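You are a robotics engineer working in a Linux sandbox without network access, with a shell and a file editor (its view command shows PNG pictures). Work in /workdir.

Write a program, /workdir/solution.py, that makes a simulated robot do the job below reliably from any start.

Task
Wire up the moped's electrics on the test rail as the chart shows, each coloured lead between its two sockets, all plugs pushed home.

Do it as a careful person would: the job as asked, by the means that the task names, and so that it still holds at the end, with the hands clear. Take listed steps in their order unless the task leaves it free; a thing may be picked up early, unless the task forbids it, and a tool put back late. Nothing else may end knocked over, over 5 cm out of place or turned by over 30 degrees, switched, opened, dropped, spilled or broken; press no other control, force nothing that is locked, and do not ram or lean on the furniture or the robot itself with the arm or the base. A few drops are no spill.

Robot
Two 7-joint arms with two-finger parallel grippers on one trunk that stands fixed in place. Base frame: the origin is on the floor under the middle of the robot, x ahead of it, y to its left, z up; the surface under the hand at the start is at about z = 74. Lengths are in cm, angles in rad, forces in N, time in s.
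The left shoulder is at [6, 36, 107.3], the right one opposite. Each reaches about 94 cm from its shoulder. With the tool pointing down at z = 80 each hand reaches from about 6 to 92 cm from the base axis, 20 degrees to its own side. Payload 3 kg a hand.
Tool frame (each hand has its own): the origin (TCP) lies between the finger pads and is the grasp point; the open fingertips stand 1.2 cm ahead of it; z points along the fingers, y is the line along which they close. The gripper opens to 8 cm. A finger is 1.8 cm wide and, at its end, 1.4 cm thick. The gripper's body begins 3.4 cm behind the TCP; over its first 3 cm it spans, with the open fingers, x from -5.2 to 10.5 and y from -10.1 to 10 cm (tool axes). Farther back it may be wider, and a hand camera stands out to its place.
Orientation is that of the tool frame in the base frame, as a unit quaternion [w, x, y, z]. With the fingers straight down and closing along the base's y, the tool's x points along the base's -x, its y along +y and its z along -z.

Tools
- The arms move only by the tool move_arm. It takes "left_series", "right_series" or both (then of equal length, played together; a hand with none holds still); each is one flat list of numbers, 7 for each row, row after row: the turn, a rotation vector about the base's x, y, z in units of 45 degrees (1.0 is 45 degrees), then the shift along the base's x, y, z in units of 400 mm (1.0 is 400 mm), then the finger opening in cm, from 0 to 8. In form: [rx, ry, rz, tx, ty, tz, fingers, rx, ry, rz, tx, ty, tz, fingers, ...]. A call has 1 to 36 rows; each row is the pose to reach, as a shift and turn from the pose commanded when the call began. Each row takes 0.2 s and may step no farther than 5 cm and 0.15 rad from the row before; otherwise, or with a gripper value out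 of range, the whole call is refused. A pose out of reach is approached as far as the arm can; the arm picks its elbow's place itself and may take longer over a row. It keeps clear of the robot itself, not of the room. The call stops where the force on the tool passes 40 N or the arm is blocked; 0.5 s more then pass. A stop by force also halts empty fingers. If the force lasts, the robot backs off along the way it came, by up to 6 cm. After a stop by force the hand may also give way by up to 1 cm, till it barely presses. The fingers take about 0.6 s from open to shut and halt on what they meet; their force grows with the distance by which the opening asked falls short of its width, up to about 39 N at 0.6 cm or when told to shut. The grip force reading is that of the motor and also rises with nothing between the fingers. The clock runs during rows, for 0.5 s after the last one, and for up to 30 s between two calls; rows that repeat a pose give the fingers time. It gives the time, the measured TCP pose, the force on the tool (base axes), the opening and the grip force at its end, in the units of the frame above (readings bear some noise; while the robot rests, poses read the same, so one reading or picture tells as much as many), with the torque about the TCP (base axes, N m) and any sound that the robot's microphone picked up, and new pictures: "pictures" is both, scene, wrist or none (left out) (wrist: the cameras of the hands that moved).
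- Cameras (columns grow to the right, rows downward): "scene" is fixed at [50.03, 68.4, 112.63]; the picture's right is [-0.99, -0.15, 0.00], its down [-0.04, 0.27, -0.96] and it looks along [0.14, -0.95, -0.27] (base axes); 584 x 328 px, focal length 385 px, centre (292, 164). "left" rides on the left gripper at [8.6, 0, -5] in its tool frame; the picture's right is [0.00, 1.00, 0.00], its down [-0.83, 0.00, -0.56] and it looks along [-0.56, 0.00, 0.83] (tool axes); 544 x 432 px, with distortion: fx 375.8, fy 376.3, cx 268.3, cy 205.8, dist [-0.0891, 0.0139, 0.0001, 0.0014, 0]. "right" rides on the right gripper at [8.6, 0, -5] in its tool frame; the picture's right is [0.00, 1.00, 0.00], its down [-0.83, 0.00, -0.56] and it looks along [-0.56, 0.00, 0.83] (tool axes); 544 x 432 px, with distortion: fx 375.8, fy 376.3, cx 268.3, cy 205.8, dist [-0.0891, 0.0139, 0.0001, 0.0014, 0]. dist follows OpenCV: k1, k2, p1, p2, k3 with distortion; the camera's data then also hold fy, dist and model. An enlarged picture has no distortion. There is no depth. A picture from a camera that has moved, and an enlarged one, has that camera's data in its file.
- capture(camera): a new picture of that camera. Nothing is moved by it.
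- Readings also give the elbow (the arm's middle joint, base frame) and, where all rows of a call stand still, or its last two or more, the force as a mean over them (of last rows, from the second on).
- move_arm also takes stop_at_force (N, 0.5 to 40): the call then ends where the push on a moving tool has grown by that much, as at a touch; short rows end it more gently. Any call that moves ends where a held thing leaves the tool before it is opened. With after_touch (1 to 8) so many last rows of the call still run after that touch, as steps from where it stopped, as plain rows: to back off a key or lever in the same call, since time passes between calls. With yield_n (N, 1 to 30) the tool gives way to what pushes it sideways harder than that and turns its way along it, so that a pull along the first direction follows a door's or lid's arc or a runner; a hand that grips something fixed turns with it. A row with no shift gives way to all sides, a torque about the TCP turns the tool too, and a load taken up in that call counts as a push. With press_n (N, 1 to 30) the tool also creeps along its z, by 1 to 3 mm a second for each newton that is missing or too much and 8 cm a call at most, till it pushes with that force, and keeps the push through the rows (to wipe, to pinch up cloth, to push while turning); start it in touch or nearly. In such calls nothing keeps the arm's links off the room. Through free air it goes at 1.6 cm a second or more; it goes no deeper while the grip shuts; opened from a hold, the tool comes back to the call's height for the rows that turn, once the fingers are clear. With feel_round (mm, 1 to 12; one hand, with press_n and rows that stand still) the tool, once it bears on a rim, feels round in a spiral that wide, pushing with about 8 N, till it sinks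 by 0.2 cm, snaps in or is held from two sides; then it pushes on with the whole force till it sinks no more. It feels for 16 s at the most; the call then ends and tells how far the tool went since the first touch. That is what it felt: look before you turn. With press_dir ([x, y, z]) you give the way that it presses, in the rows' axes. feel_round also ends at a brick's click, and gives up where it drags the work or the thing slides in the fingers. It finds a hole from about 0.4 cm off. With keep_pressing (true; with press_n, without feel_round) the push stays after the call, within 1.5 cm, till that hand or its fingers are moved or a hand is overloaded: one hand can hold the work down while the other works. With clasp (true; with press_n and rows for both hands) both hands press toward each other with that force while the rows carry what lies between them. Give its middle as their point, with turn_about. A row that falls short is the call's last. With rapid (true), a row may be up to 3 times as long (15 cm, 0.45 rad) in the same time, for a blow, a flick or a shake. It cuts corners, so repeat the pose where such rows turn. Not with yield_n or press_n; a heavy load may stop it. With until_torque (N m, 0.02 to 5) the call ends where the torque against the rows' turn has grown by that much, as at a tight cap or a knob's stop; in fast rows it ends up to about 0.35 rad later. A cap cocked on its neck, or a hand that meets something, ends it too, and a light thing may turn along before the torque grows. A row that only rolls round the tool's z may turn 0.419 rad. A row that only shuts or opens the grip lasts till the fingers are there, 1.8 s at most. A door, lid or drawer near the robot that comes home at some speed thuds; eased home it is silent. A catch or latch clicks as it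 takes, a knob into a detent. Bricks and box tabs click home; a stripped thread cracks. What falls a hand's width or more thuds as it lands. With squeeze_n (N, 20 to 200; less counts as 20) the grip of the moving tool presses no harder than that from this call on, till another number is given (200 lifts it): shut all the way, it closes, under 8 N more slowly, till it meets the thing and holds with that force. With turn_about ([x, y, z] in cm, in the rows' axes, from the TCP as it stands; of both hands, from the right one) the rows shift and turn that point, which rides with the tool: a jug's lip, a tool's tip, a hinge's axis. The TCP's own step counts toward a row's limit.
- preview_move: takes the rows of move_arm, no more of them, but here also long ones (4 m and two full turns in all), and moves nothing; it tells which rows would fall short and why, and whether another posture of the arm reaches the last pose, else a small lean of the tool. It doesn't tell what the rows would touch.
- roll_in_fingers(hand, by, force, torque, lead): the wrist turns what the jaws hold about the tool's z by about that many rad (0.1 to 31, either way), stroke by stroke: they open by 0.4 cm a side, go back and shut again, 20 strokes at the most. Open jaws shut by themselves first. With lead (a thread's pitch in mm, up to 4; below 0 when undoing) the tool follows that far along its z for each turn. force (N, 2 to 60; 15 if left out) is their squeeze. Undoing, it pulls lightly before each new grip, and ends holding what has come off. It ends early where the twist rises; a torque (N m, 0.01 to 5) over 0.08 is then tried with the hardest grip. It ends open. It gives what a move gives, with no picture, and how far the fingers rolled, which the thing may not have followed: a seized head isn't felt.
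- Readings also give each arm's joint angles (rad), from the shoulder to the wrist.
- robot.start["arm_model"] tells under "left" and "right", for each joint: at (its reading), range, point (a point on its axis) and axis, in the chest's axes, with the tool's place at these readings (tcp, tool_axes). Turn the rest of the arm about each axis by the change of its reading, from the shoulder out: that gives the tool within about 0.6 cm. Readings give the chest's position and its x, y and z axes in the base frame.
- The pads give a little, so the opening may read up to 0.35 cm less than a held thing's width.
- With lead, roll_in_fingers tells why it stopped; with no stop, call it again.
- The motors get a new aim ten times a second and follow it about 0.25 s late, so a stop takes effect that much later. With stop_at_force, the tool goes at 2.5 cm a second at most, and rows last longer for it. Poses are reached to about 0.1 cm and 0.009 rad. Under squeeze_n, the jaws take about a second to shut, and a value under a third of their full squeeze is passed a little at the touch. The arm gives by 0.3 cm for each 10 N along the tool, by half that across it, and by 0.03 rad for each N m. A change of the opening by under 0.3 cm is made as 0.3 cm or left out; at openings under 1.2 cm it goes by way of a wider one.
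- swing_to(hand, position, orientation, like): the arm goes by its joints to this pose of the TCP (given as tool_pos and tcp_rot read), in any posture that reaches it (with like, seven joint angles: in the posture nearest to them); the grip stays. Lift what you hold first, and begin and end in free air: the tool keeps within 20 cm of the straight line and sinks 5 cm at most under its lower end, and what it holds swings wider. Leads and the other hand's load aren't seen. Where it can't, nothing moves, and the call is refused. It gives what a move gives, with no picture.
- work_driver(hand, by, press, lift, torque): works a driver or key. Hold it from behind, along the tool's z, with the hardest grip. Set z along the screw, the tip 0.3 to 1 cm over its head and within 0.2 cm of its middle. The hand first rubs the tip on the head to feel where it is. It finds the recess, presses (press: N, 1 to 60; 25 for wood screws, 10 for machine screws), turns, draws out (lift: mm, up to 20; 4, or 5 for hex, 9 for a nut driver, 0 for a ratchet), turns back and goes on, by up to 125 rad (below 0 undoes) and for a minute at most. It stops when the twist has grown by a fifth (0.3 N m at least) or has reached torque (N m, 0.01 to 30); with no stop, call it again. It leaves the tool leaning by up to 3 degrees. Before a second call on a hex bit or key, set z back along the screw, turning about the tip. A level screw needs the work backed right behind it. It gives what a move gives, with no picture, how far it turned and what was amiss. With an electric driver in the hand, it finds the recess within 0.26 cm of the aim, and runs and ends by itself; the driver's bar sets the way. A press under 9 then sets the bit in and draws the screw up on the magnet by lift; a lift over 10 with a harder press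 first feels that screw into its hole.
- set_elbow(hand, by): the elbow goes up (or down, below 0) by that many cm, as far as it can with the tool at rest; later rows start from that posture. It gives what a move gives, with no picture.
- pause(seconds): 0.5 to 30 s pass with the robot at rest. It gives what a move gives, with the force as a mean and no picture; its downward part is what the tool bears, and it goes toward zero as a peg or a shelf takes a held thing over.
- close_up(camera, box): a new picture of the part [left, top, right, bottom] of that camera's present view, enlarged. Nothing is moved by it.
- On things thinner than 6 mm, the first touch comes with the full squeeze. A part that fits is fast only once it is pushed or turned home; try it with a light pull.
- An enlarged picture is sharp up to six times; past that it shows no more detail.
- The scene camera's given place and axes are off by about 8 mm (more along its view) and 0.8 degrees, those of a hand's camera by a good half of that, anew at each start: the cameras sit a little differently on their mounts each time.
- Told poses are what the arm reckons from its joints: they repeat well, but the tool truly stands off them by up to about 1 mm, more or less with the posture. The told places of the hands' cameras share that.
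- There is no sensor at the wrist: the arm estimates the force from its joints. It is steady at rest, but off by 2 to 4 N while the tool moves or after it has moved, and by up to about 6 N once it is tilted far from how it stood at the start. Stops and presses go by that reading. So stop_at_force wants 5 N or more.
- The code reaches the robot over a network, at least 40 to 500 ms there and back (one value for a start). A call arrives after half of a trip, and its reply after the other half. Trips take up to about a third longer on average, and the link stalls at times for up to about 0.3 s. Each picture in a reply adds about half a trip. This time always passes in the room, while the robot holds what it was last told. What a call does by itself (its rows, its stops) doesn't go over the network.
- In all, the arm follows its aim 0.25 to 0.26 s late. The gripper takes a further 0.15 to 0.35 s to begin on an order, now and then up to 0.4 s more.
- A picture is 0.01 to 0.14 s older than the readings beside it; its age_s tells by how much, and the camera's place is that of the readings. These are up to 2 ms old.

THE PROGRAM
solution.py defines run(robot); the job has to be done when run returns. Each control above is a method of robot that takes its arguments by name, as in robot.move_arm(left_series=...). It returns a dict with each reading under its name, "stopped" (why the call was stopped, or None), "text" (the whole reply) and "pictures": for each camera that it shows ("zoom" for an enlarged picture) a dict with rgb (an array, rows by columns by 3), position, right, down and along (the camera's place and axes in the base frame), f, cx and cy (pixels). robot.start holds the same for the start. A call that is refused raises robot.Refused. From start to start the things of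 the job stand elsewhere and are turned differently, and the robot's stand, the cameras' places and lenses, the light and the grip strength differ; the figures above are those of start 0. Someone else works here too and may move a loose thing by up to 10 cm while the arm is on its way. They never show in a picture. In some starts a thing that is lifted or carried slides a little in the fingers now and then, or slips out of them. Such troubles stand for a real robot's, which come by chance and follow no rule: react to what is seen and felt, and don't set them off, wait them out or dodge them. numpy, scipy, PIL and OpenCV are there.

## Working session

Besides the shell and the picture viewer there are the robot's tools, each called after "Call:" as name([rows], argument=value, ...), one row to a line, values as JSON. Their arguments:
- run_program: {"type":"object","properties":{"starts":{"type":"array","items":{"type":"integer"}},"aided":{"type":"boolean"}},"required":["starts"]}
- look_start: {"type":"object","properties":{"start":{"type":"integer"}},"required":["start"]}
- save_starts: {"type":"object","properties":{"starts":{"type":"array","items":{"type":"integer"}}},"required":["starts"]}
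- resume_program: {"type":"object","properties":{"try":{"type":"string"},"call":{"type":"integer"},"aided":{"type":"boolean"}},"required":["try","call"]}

Start 0 reads:
clock: 0.0
left_tool_pos: [60.31, 12.05, 113.29]
left_tcp_rot: [0.0, 0.0, 1.0, 0.001]
left_force: [0.0, 0.0, 0.0]
left_torque: [0.0, 0.0, 0.0]
left_grip_width: 7.99
left_grip_force: 0.0
left_joint angles: [0.34, 0.105, 0.08, 1.777, -0.009, 1.262, 0.422]
left_elbow: [16.59, 31.6, 137.88]
right_tool_pos: [49.16, -37.48, 108.24]
right_tcp_rot: [0.0, -0.001, 1.0, 0.0]
right_force: [0.0, 0.0, 0.0]
right_torque: [0.0, 0.0, 0.0]
right_grip_width: 7.99
right_grip_force: 0.0
right_joint angles: [-0.028, -0.36, -0.007, 2.421, -0.003, 1.08, -0.033]
right_elbow: [2.61, -35.98, 139.81]
chest position: [-0.01, 0.0, 107.29]
chest axes: [[1.0, 0.0004, 0.0], [-0.0004, 1.0, 0.0], [0.0, 0.0, 1.0]]
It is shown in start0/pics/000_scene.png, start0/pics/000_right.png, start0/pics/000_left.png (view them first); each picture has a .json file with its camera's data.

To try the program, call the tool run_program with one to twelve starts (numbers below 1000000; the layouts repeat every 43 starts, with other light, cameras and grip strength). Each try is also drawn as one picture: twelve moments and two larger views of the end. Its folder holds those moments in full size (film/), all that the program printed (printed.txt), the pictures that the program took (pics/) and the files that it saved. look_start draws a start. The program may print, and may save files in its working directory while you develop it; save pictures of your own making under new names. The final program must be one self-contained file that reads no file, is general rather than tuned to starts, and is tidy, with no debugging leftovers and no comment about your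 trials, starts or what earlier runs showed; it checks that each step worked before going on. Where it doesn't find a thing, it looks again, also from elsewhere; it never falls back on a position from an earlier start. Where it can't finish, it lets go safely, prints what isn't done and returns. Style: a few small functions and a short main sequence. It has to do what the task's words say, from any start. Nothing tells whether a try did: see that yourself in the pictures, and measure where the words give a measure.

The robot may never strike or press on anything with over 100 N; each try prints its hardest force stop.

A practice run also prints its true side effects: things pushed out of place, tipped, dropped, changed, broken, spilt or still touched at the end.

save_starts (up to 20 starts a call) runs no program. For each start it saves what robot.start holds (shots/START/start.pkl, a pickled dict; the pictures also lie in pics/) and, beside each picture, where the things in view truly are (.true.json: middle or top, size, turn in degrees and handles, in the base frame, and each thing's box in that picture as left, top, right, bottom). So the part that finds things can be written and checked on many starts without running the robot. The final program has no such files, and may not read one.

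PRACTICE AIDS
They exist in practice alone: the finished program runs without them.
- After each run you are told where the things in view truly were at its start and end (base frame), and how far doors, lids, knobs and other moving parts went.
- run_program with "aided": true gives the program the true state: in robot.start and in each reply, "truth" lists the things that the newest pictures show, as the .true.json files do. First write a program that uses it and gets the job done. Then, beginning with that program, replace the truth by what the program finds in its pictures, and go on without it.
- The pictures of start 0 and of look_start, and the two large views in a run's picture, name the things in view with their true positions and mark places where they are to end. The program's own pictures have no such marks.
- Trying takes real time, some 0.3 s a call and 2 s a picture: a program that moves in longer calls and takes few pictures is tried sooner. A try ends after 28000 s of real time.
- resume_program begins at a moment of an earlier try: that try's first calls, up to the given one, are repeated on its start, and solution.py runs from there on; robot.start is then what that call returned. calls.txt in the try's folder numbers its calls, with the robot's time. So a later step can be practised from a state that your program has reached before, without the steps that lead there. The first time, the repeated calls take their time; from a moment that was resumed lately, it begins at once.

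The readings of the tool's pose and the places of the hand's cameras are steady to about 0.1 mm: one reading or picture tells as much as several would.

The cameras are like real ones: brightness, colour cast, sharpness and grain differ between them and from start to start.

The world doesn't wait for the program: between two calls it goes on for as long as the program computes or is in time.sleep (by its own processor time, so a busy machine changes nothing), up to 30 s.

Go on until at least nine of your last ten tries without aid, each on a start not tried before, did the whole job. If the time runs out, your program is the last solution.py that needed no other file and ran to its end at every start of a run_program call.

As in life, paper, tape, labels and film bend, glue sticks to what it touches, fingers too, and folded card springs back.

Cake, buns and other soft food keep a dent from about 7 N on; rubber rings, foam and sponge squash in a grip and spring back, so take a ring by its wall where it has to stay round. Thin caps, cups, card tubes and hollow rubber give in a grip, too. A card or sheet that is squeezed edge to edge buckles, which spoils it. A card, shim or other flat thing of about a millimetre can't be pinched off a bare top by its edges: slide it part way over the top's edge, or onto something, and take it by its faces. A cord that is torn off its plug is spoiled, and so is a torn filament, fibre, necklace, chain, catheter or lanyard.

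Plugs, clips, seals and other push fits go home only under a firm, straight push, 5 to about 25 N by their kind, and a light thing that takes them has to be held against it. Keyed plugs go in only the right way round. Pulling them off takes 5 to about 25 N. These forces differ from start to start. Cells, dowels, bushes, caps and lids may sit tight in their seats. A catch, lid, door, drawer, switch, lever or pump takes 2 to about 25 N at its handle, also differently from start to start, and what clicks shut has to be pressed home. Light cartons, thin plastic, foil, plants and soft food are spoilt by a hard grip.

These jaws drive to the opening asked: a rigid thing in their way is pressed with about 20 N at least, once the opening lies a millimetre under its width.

```bash
cd /workdir; ls -laR . | head -50; for f in start0/pics/*.json; do echo $f; cat $f; echo; done; nproc; python3 -c "import cv2, scipy, numpy; print(cv2.__version__, scipy.__version__, numpy.__version__)"
```

```text
.:
total 16
drwxr-xr-x  4 agent agent 4096 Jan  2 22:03 .
drwxr-xr-x 22 root  root  4096 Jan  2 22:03 ..
drwxr-xr-x  2 agent agent 4096 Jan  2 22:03 pics
drwxr-xr-x  3 agent agent 4096 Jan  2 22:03 start0

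./pics:
total 8
drwxr-xr-x 2 agent agent 4096 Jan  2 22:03 .
drwxr-xr-x 4 agent agent 4096 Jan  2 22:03 ..

./start0:
total 12
drwxr-xr-x 3 agent agent 4096 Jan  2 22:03 .
drwxr-xr-x 4 agent agent 4096 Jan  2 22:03 ..
drwxr-xr-x 2 agent agent 4096 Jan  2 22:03 pics

./start0/pics:
total 924
drwxr-xr-x 2 agent agent   4096 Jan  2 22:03 .
drwxr-xr-x 3 agent agent   4096 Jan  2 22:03 ..
-rw-r--r-- 1 agent agent    271 Jan  1  1970 000_left.json
-rw-r--r-- 1 agent agent 331221 Jan  1  1970 000_left.png
-rw-r--r-- 1 agent agent    269 Jan  1  1970 000_right.json
-rw-r--r-- 1 agent agent 298584 Jan  1  1970 000_right.png
-rw-r--r-- 1 agent agent    196 Jan  1  1970 000_scene.json
-rw-r--r-- 1 agent agent 294421 Jan  1  1970 000_scene.png
start0/pics/000_left.json
{"position": [51.83, 11.94, 118.33], "right": [-0.0013, 1.0, 0.0012], "down": [0.8275, 0.0003, 0.5616], "along": [0.5616, 0.0017, -0.8275], "f": 375.8, "cx": 268.3, "cy": 205.8, "fy": 376.3, "dist": [-0.0891, 0.0139, 0.0001, 0.0014, 0], "model": "radial", "age_s": 0.048}
start0/pics/000_right.json
{"position": [40.5, -37.52, 113.29], "right": [-0.0022, 1.0, 0.0004], "down": [0.8272, 0.0015, 0.562], "along": [0.562, 0.0016, -0.8272], "f": 375.8, "cx": 268.3, "cy": 205.8, "fy": 376.3, "dist": [-0.0891, 0.0139, 0.0001, 0.0014, 0], "model": "radial", "age_s": 0.023}
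start0/pics/000_scene.json
{"position": [50.03, 68.4, 112.63], "right": [-0.9891, -0.1473, 0.0], "down": [-0.0399, 0.2679, -0.9626], "along": [0.1418, -0.9521, -0.2709], "f": 384.9, "cx": 292.0, "cy": 164.0, "age_s": 0.026}
2
4.12.0 1.16.1 2.3.5
```

View /workdir/start0/pics/000_scene.png

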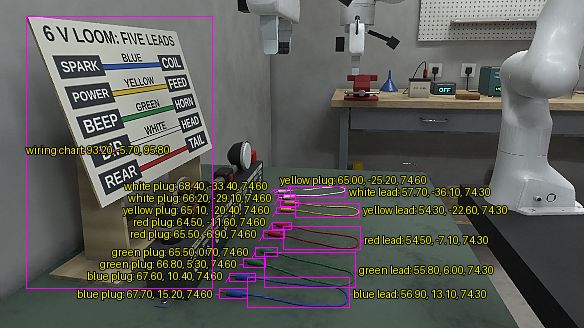

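View /workdir/start0/pics/000_left.png

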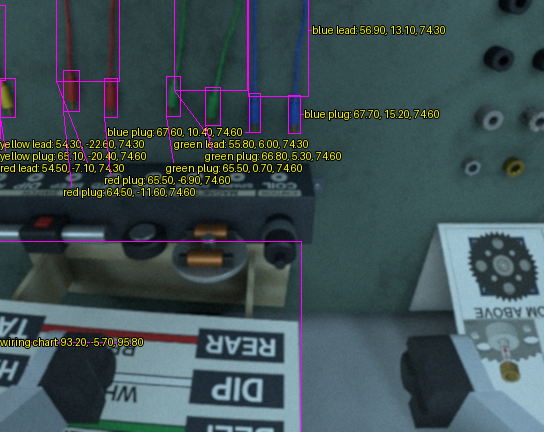

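View /workdir/start0/pics/000_right.png

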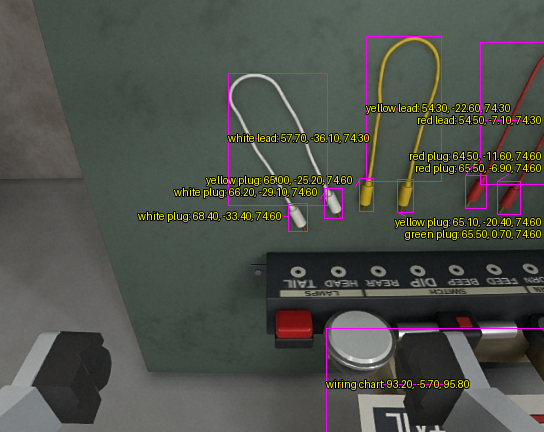

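Call:
save_starts(starts=[0,1,2,3,4,5,6,7,8,9,10,11,12,13,14,15,16,17,18,19])

```text
shots/0: start.pkl, pics/000_scene.true.json, pics/000_right.true.json, pics/000_left.true.json
shots/1: start.pkl, pics/000_scene.true.json, pics/000_right.true.json, pics/000_left.true.json
shots/2: start.pkl, pics/000_scene.true.json, pics/000_right.true.json, pics/000_left.true.json
shots/3: start.pkl, pics/000_scene.true.json, pics/000_right.true.json, pics/000_left.true.json
shots/4: start.pkl, pics/000_scene.true.json, pics/000_right.true.json, pics/000_left.true.json
shots/5: start.pkl, pics/000_scene.true.json, pics/000_right.true.json, pics/000_left.true.json
shots/6: start.pkl, pics/000_scene.true.json, pics/000_right.true.json, pics/000_left.true.json
shots/7: start.pkl, pics/000_scene.true.json, pics/000_right.true.json, pics/000_left.true.json
shots/8: start.pkl, pics/000_scene.true.json, pics/000_right.true.json, pics/000_left.true.json
shots/9: start.pkl, pics/000_scene.true.json, pics/000_right.true.json, pics/000_left.true.json
shots/10: start.pkl, pics/000_scene.true.json, pics/000_right.true.json, pics/000_left.true.json
shots/11: start.pkl, pics/000_scene.true.json, pics/000_right.true.json, pics/000_left.true.json
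shots/12: start.pkl, pics/000_scene.true.json, pics/000_right.true.json, pics/000_left.true.json
shots/13: start.pkl, pics/000_scene.true.json, pics/000_right.true.json, pics/000_left.true.json
shots/14: start.pkl, pics/000_scene.true.json, pics/000_right.true.json, pics/000_left.true.json
shots/15: start.pkl, pics/000_scene.true.json, pics/000_right.true.json, pics/000_left.true.json
shots/16: start.pkl, pics/000_scene.true.json, pics/000_right.true.json, pics/000_left.true.json
shots/17: start.pkl, pics/000_scene.true.json, pics/000_right.true.json, pics/000_left.true.json
shots/18: start.pkl, pics/000_scene.true.json, pics/000_right.true.json, pics/000_left.true.json
shots/19: start.pkl, pics/000_scene.true.json, pics/000_right.true.json, pics/000_left.true.json
```

Call:
look_start(start=1)

```text
clock: 0.0
left_tool_pos: [54.96, 24.91, 113.61]
left_tcp_rot: [0.0, 0.0, 1.0, 0.0]
left_force: [0.0, 0.0, 0.0]
left_torque: [0.0, 0.0, 0.0]
left_grip_width: 8.0
left_grip_force: 0.1
left_joint angles: [0.117, -0.18, 0.099, 2.101, 0.019, 1.218, 0.208]
left_elbow: [8.31, 34.87, 139.89]
right_tool_pos: [47.01, -23.92, 113.44]
right_tcp_rot: [0.0, 0.0, 1.0, 0.0]
right_force: [0.0, 0.0, 0.0]
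right_torque: [0.0, 0.0, 0.0]
right_grip_width: 8.0
right_grip_force: 0.1
right_joint angles: [0.154, -0.41, 0.117, 2.328, 0.049, 1.222, 0.244]
right_elbow: [0.79, -35.81, 139.49]
chest position: [-0.01, -0.0, 107.3]
chest axes: [[1.0, 0.0, 0.0], [0.0, 1.0, 0.0], [0.0, 0.0, 1.0]]
pictures: runs/002_start1/pics/000_scene.png, runs/002_start1/pics/000_right.png, runs/002_start1/pics/000_left.png
```

Call:
save_starts(starts=[20,21,22,23,24,25,26,27,28,29,30,31,32,33,34,35,36,37,38,39])

```text
shots/20: start.pkl, pics/000_scene.true.json, pics/000_right.true.json, pics/000_left.true.json
shots/21: start.pkl, pics/000_scene.true.json, pics/000_right.true.json, pics/000_left.true.json
shots/22: start.pkl, pics/000_scene.true.json, pics/000_right.true.json, pics/000_left.true.json
shots/23: start.pkl, pics/000_scene.true.json, pics/000_right.true.json, pics/000_left.true.json
shots/24: start.pkl, pics/000_scene.true.json, pics/000_right.true.json, pics/000_left.true.json
shots/25: start.pkl, pics/000_scene.true.json, pics/000_right.true.json, pics/000_left.true.json
shots/26: start.pkl, pics/000_scene.true.json, pics/000_right.true.json, pics/000_left.true.json
shots/27: start.pkl, pics/000_scene.true.json, pics/000_right.true.json, pics/000_left.true.json
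shots/28: start.pkl, pics/000_scene.true.json, pics/000_right.true.json, pics/000_left.true.json
shots/29: start.pkl, pics/000_scene.true.json, pics/000_right.true.json, pics/000_left.true.json
shots/30: start.pkl, pics/000_scene.true.json, pics/000_right.true.json, pics/000_left.true.json
shots/31: start.pkl, pics/000_scene.true.json, pics/000_right.true.json, pics/000_left.true.json
shots/32: start.pkl, pics/000_scene.true.json, pics/000_right.true.json, pics/000_left.true.json
shots/33: start.pkl, pics/000_scene.true.json, pics/000_right.true.json, pics/000_left.true.json
shots/34: start.pkl, pics/000_scene.true.json, pics/000_right.true.json, pics/000_left.true.json
shots/35: start.pkl, pics/000_scene.true.json, pics/000_right.true.json, pics/000_left.true.json
shots/36: start.pkl, pics/000_scene.true.json, pics/000_right.true.json, pics/000_left.true.json
shots/37: start.pkl, pics/000_scene.true.json, pics/000_right.true.json, pics/000_left.true.json
shots/38: start.pkl, pics/000_scene.true.json, pics/000_right.true.json, pics/000_left.true.json
shots/39: start.pkl, pics/000_scene.true.json, pics/000_right.true.json, pics/000_left.true.json
```

```bash
cd /workdir; ls shots/0 shots/0/pics; cat shots/0/pics/000_scene.true.json; echo; python3 -c "
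import pickle
d=pickle.load(open('shots/0/start.pkl','rb'))
for k,v in d.items():
    if k=='pictures':
        for c,p in v.items(): print(c,{a:(b if a!='rgb' else b.shape) for a,b in p.items()})
    else: print(k,repr(v))
"; pip list 2>/dev/null; fc-list | head -30
```

```text
shots/0:
pics
start.pkl

shots/0/pics:
000_left.json
000_left.png
000_left.true.json
000_right.json
000_right.png
000_right.true.json
000_scene.json
000_scene.png
000_scene.true.json
{"time_s": 0.0, "things": [{"name": "blue lead", "centre": [56.9, 13.1, 74.3], "corners": [[49.9, 14.9, 74.2], [50.4, 10.9, 74.2], [65.4, 10.4, 74.6], [65.6, 15.2, 74.6]], "top_z": 74.7, "box": [247, 277, 349, 307]}, {"name": "blue plug", "centre": [67.7, 15.2, 74.6], "size": [1.3, 1.3, 4.7], "yaw": -92.0, "tilt": 90, "foot_top_z": [74.0, 75.3], "box": [219, 288, 247, 298]}, {"name": "blue plug", "centre": [67.6, 10.4, 74.6], "size": [1.3, 1.3, 4.7], "yaw": -92.0, "tilt": 90, "foot_top_z": [74.0, 75.3], "box": [229, 273, 255, 281]}, {"name": "yellow lead", "centre": [54.3, -22.6, 74.3], "corners": [[47.8, -20.7, 74.2], [47.9, -24.6, 74.2], [62.9, -25.2, 74.6], [63.0, -20.4, 74.6]], "top_z": 74.7, "box": [295, 203, 359, 217]}, {"name": "yellow plug", "centre": [65.1, -20.4, 74.6], "size": [1.3, 1.3, 4.7], "yaw": -91.0, "tilt": 90, "foot_top_z": [74.0, 75.3], "box": [276, 207, 295, 213]}, {"name": "yellow plug", "centre": [65.0, -25.2, 74.6], "size": [1.3, 1.3, 4.7], "yaw": -91.0, "tilt": 90, "foot_top_z": [74.0, 75.3], "box": [280, 200, 298, 206]}, {"name": "green lead", "centre": [55.8, 6.0, 74.3], "corners": [[48.6, 5.8, 74.2], [63.4, 1.3, 74.6], [64.7, 5.9, 74.6], [49.9, 9.6, 74.2]], "top_z": 74.7, "box": [264, 252, 355, 287]}, {"name": "green plug", "centre": [66.8, 5.3, 74.6], "size": [1.3, 1.3, 4.7], "yaw": -106.0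, "tilt": 90, "foot_top_z": [74.0, 75.3], "box": [243, 258, 265, 267]}, {"name": "green plug", "centre": [65.5, 0.7, 74.6], "size": [1.3, 1.3, 4.7], "yaw": -106.0, "tilt": 90, "foot_top_z": [74.0, 75.3], "box": [255, 247, 277, 256]}, {"name": "white lead", "centre": [57.7, -36.1, 74.3], "corners": [[50.9, -37.4, 74.2], [52.5, -41.1, 74.2], [66.5, -34.4, 74.6], [64.3, -30.1, 74.6]], "top_z": 74.7, "box": [290, 186, 345, 197]}, {"name": "white plug", "centre": [66.2, -29.1, 74.6], "size": [1.3, 1.3, 4.7], "yaw": -63.0, "tilt": 90, "foot_top_z": [74.0, 75.3], "box": [278, 194, 295, 200]}, {"name": "white plug", "centre": [68.4, -33.4, 74.6], "size": [1.3, 1.3, 4.7], "yaw": -63.0, "tilt": 90, "foot_top_z": [74.0, 75.3], "box": [274, 189, 290, 194]}, {"name": "red lead", "centre": [54.5, -7.1, 74.3], "corners": [[47.7, -8.1, 74.2], [62.4, -11.2, 74.6], [63.4, -6.5, 74.6], [48.3, -4.0, 74.2]], "top_z": 74.7, "box": [283, 226, 360, 249]}, {"name": "red plug", "centre": [65.5, -6.9, 74.6], "size": [1.3, 1.3, 4.7], "yaw": -101.0, "tilt": 90, "foot_top_z": [74.0, 75.3], "box": [263, 230, 284, 238]}, {"name": "red plug", "centre": [64.5, -11.6, 74.6], "size": [1.3, 1.3, 4.7], "yaw": -101.0, "tilt": 90, "foot_top_z": [74.0, 75.3], "box": [272, 222, 291, 229]}, {"name": "wiring chart", "centre": [93.2, -5.7, 95.8], "size": [42.0, 14.0, 43.6], "yaw": -94.0, "tilt": 0, "foot_top_z": [74.0, 117.6], "box": [26, 16, 212, 288]}]}
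stopped None
text 'clock: 0.0\nleft_tool_pos: [60.31, 12.05, 113.29]\nleft_tcp_rot: [0.0, 0.0, 1.0, 0.001]\nleft_force: [0.0, 0.0, 0.0]\nleft_torque: [0.0, 0.0, 0.0]\nleft_grip_width: 7.99\nleft_grip_force: 0.0\nleft_joint angles: [0.34, 0.105, 0.08, 1.777, -0.009, 1.262, 0.422]\nleft_elbow: [16.59, 31.6, 137.88]\nright_tool_pos: [49.16, -37.48, 108.24]\nright_tcp_rot: [0.0, -0.001, 1.0, 0.0]\nright_force: [0.0, 0.0, 0.0]\nright_torque: [0.0, 0.0, 0.0]\nright_grip_width: 7.99\nright_grip_force: 0.0\nright_joint angles: [-0.028, -0.36, -0.007, 2.421, -0.003, 1.08, -0.033]\nright_elbow: [2.61, -35.98, 139.81]\nchest position: [-0.01, 0.0, 107.29]\nchest axes: [[1.0, 0.0004, 0.0], [-0.0004, 1.0, 0.0], [0.0, 0.0, 1.0]]'
clock 0.0
left_tool_pos [60.31, 12.05, 113.29]
left_tcp_rot [0.0, 0.0, 1.0, 0.001]
left_force [0.0, 0.0, 0.0]
left_torque [0.0, 0.0, 0.0]
left_grip_width 7.99
left_grip_force 0.0
left_joint angles [0.34, 0.105, 0.08, 1.777, -0.009, 1.262, 0.422]
left_elbow [16.59, 31.6, 137.88]
right_tool_pos [49.16, -37.48, 108.24]
right_tcp_rot [0.0, -0.001, 1.0, 0.0]
right_force [0.0, 0.0, 0.0]
right_torque [0.0, 0.0, 0.0]
right_grip_width 7.99
right_grip_force 0.0
right_joint angles [-0.028, -0.36, -0.007, 2.421, -0.003, 1.08, -0.033]
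right_elbow [2.61, -35.98, 139.81]
chest position [-0.01, 0.0, 107.29]
chest axes [[1.0, 0.0004, 0.0], [-0.0004, 1.0, 0.0], [0.0, 0.0, 1.0]]
scene {'position': array([ 50.03,  68.4 , 112.63]), 'right': array([-0.9891, -0.1473,  0.    ]), 'down': array([-0.0399,  0.2679, -0.9626]), 'along': array([ 0.1418, -0.9521, -0.2709]), 'f': 384.9, 'cx': 292.0, 'cy': 164.0, 'age_s': 0.026, 'rgb': (328, 584, 3)}
right {'position': array([ 40.5 , -37.52, 113.29]), 'right': array([-2.2e-03,  1.0e+00,  4.0e-04]), 'down': array([0.8272, 0.0015, 0.562 ]), 'along': array([ 0.562 ,  0.0016, -0.8272]), 'f': 375.8, 'cx': 268.3, 'cy': 205.8, 'fy': 376.3, 'dist': array([-0.0891,  0.0139,  0.0001,  0.0014,  0.    ]), 'model': 'radial', 'age_s': 0.023, 'rgb': (432, 544, 3)}
left {'position': array([ 51.83,  11.94, 118.33]), 'right': array([-0.0013,  1.    ,  0.0012]), 'down': array([8.275e-01, 3.000e-04, 5.616e-01]), 'along': array([ 0.5616,  0.0017, -0.8275]), 'f': 375.8, 'cx': 268.3, 'cy': 205.8, 'fy': 376.3, 'dist': array([-0.0891,  0.0139,  0.0001,  0.0014,  0.    ]), 'model': 'radial', 'age_s': 0.048, 'rgb': (432, 544, 3)}
arm_model {'left': {'at': [0.33964, 0.10524, 0.08011, 1.77605, -0.00942, 1.2617, 0.42202], 'range': [[-2.86234, 2.86234], [-1.72788, 1.72788], [-2.86234, 2.86234], [0.10472, 3.03687], [-2.86234, 2.86234], [-0.57596, 3.12414], [-3.64774, 2.07694]], 'point': [[6.0, 36.0, 0.0], [6.0, 36.0, 0.0], [9.13, 34.89, 31.43], [16.62, 31.55, 30.56], [52.31, 15.61, 26.7], [52.31, 15.61, 26.7], [60.33, 12.01, 15.99]], 'axis': [[0.0, 0.0, -1.0], [0.3331, 0.9429, 0.0], [-0.099, 0.035, -0.9945], [0.407, 0.9134, -0.0084], [-0.8688, 0.39, 0.3053], [0.4097, 0.9122, 0.0005], [0.0008, -0.0009, 1.0]], 'slides': [False, False, False, False, False, False, False], 'tcp': [60.32, 12.02, 5.99], 'tool_axes':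 [[-1.0, 0.0001, 0.0008], [0.0001, 1.0, 0.0009], [-0.0008, 0.0009, -1.0]]}, 'right': {'at': [-0.02775, -0.35901, -0.00663, 2.42112, -0.00279, 1.07984, -0.03351], 'range': [[-2.86234, 2.86234], [-1.72788, 1.72788], [-2.86234, 2.86234], [0.10472, 3.03687], [-2.86234, 2.86234], [-0.57596, 3.12414], [-3.64774, 2.07694]], 'point': [[6.0, -36.0, 0.0], [6.0, -36.0, 0.0], [-5.1, -35.69, 29.59], [2.62, -35.96, 32.48], [40.35, -37.22, 21.64], [40.35, -37.22, 21.64], [49.14, -37.51, 10.94]], 'axis': [[0.0, 0.0, 1.0], [0.0278, 0.9996, 0.0], [-0.3512, 0.0098, 0.9362], [0.034, 0.9994, 0.0023], [0.8813, -0.0288, -0.4718], [0.0326, 0.9995, -0.0001], [-0.0003, -0.0001, -1.0]], 'slides': [False, False, False, False, False, False, False], 'tcp': [49.14, -37.51, 0.94], 'tool_axes': [[-1.0, -0.0009, 0.0003], [-0.0009, 1.0, -0.0001], [-0.0003, -0.0001, -1.0]]}}bash: fc-list: command not found
```

Call:
save_starts(starts=[40,41,42,43,44,86])

```text
shots/40: start.pkl, pics/000_scene.true.json, pics/000_right.true.json, pics/000_left.true.json
shots/41: start.pkl, pics/000_scene.true.json, pics/000_right.true.json, pics/000_left.true.json
shots/42: start.pkl, pics/000_scene.true.json, pics/000_right.true.json, pics/000_left.true.json
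shots/43: start.pkl, pics/000_scene.true.json, pics/000_right.true.json, pics/000_left.true.json
shots/44: start.pkl, pics/000_scene.true.json, pics/000_right.true.json, pics/000_left.true.json
shots/86: start.pkl, pics/000_scene.true.json, pics/000_right.true.json, pics/000_left.true.json
```

```bash
cd /workdir; mkdir -p tmp; cat > mont.py <<'E'
import sys,cv2,numpy as np
def mont(ims,cols,out,scale=1):
    ims=[cv2.imread(i) if isinstance(i,str) else i for i in ims]
    ims=[cv2.resize(i,None,fx=scale,fy=scale,interpolation=cv2.INTER_AREA if scale<1 else cv2.INTER_CUBIC) for i in ims]
    h=max(i.shape[0] for i in ims);w=max(i.shape[1] for i in ims)
    rows=(len(ims)+cols-1)//cols
    M=np.zeros((rows*h,cols*w,3),np.uint8)
    for k,i in enumerate(ims):
        M[k//cols*h:k//cols*h+i.shape[0],k%cols*w:k%cols*w+i.shape[1]]=i
    cv2.imwrite(out,M)
if __name__=='__main__':
    mont(sys.argv[4:],int(sys.argv[2]),sys.argv[1],float(sys.argv[3]))
E
python3 mont.py tmp/a.png 3 1 shots/{0,1,2,3,4,5,6,7,8,9,10,11}/pics/000_scene.png
python3 mont.py tmp/b.png 4 0.8 shots/{0,1,2,3,4,5}/pics/000_{right,left}.png; python3 -c "import PIL; print(PIL.__version__)"; find / -name "*.ttf" -o -name "*.otf" 2>/dev/null | head
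```

```text
12.3.0
```

View /workdir/tmp/a.png

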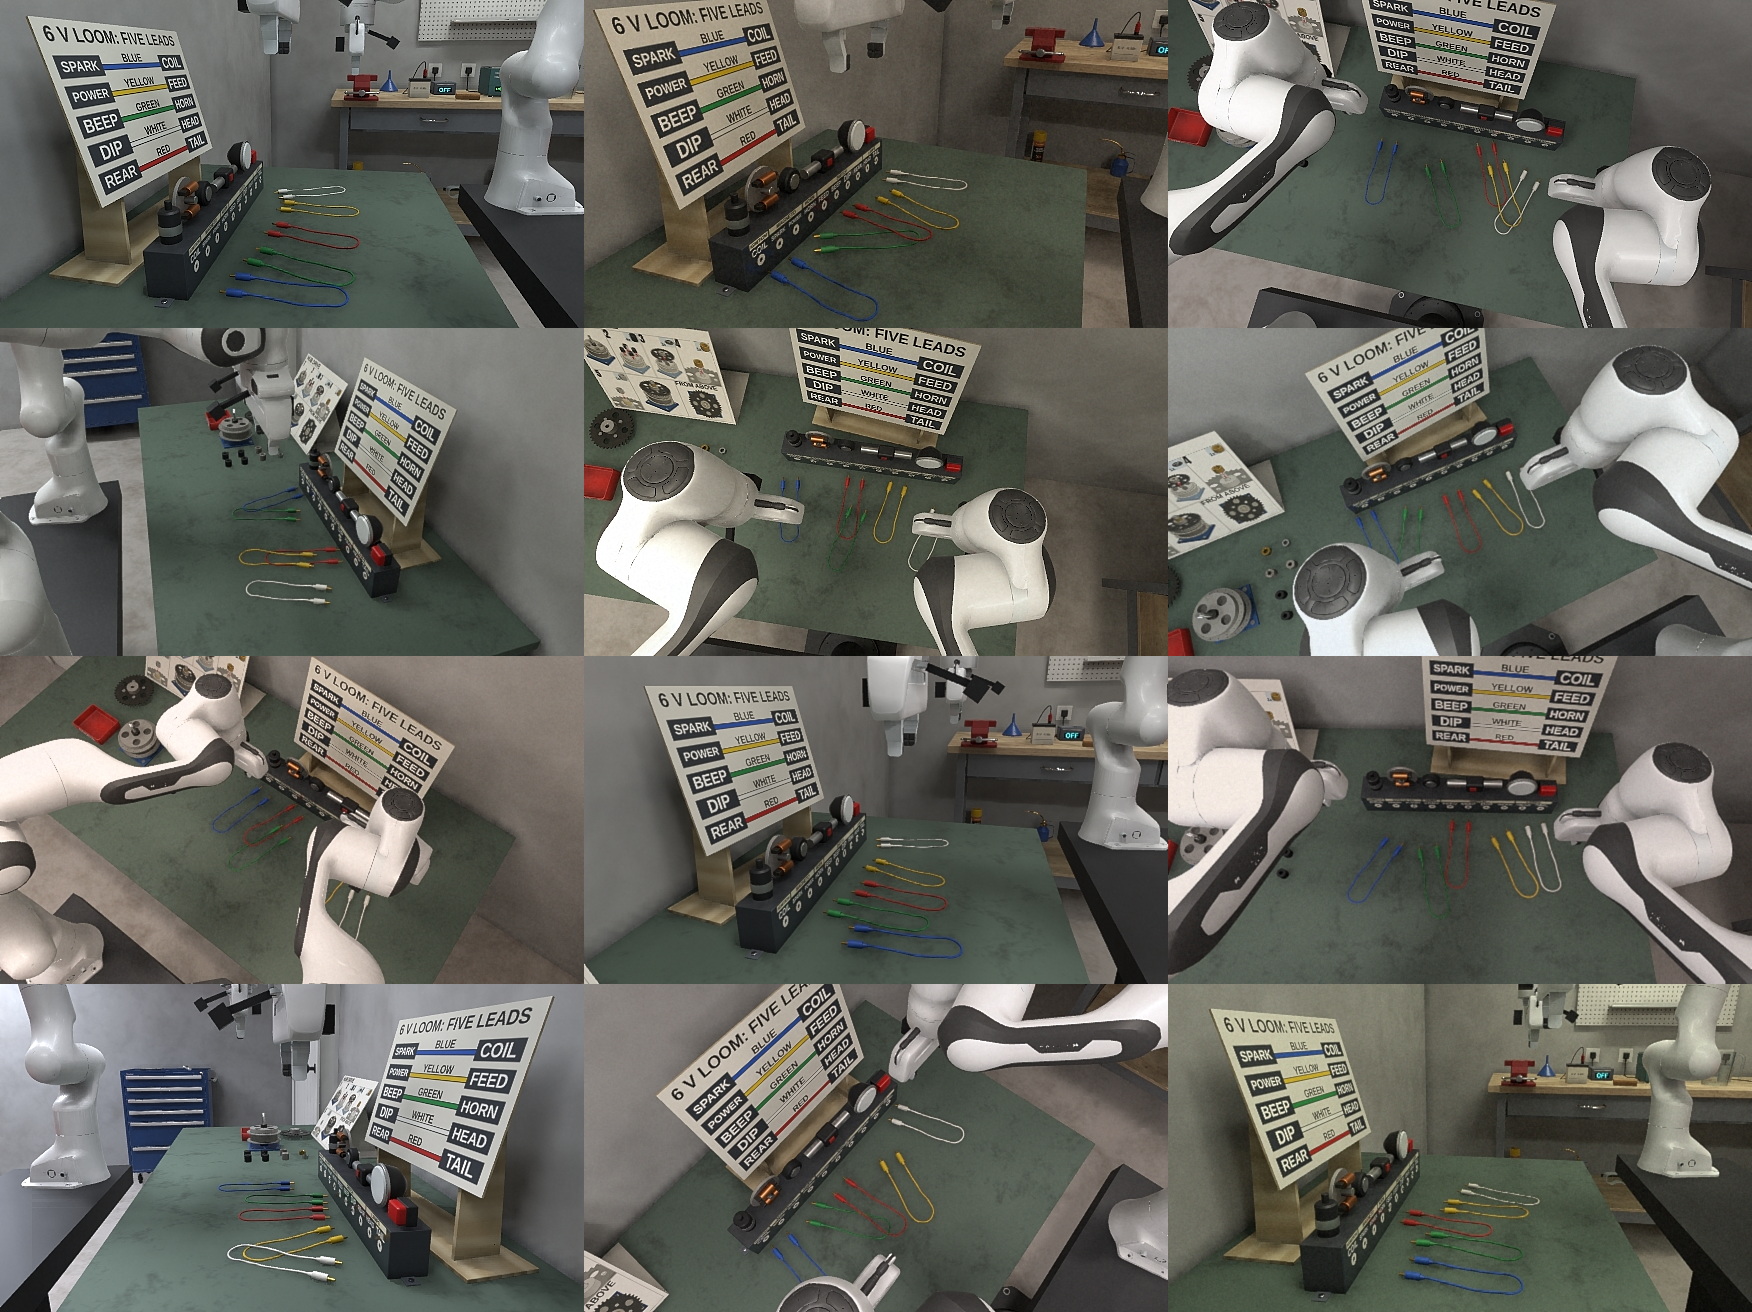

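View /workdir/tmp/b.png

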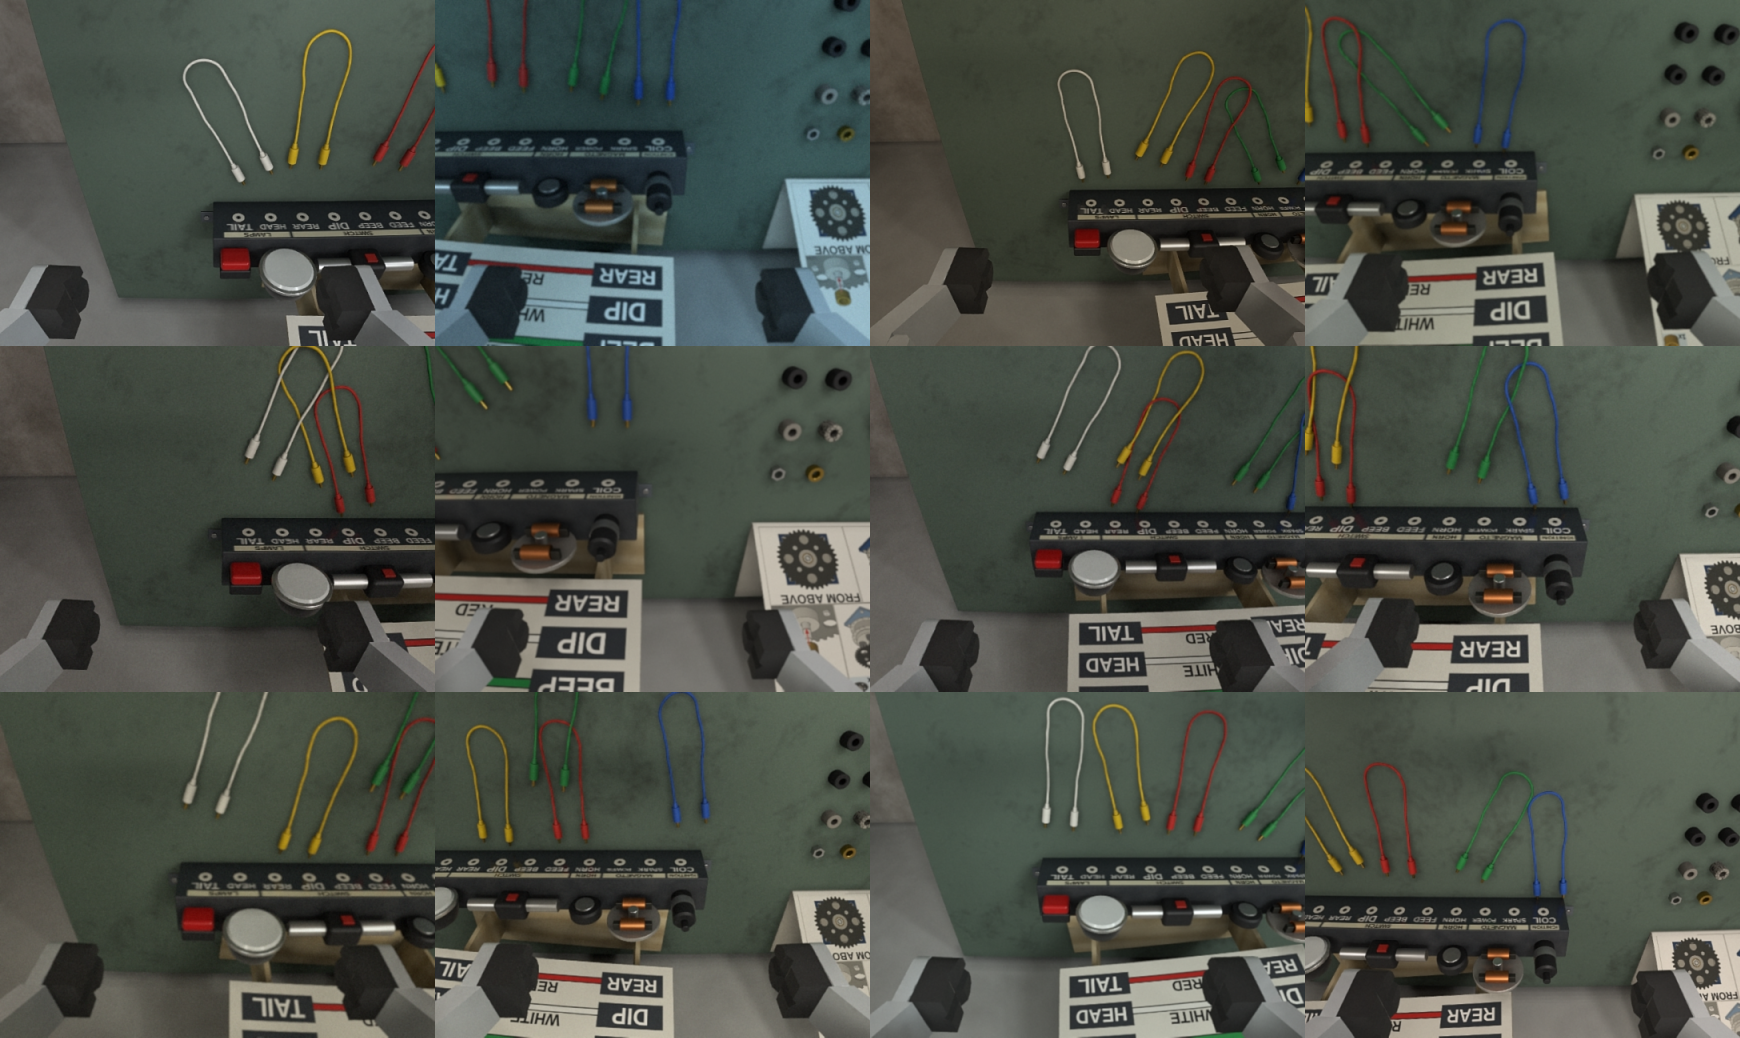

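```bash
cd /workdir; python3 mont.py tmp/a.png 4 0.8 shots/{12..31}/pics/000_scene.png;  python3 mont.py tmp/b.png 4 0.8 shots/{32,33,34,35,36,37,38,39,40,41,42,43,44,86}/pics/000_scene.png
cat > truth.py <<'E'
import json,pickle,numpy as np
def things(s):
    T={}
    for c in ('scene','left','right'):
        for t in json.load(open(f'shots/{s}/pics/000_{c}.true.json'))['things']:
            T[(t['name'],tuple(t['centre']))]=t
    return list(T.values())
if __name__=='__main__':
    names=set()
    for s in list(range(45))+[86]:
        T=things(s); names|={t['name'] for t in T}
        d=pickle.load(open(f'shots/{s}/start.pkl','rb'))
        ch=[t for t in T if 'chart' in t['name']][0]
        print(s,'chart',ch['centre'],ch['yaw'],ch['foot_top_z'],'L',d['left_tool_pos'],'R',d['right_tool_pos'],d['chest position'], d['pictures']['left']['f'],d['pictures']['right']['f'])
        print('    ',' '.join(f"{t['name'][0]}({t['centre'][0]:.0f},{t['centre'][1]:.0f},{t['centre'][2]:.1f},{t['yaw']+90:.0f})" for t in T if 'plug' in t['name']))
    print(names)
E
python3 truth.py
```

```text
0 chart [93.2, -5.7, 95.8] -94.0 [74.0, 117.6] L [60.31, 12.05, 113.29] R [49.16, -37.48, 108.24] [-0.01, 0.0, 107.29] 375.8 375.8
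     b(68,15,74.6,-2) b(68,10,74.6,-2) y(65,-20,74.6,-1) y(65,-25,74.6,-1) g(67,5,74.6,-16) g(66,1,74.6,-16) w(66,-29,74.6,27) w(68,-33,74.6,27) r(66,-7,74.6,-11) r(64,-12,74.6,-11)Traceback (most recent call last):
  File "/workdir/truth.py", line 13, in <module>
    ch=[t for t in T if 'chart' in t['name']][0]
       ~~~~~~~~~~~~~~~~~~~~~~~~~~~~~~~~~~~~~~^^^
IndexError: list index out of range
```

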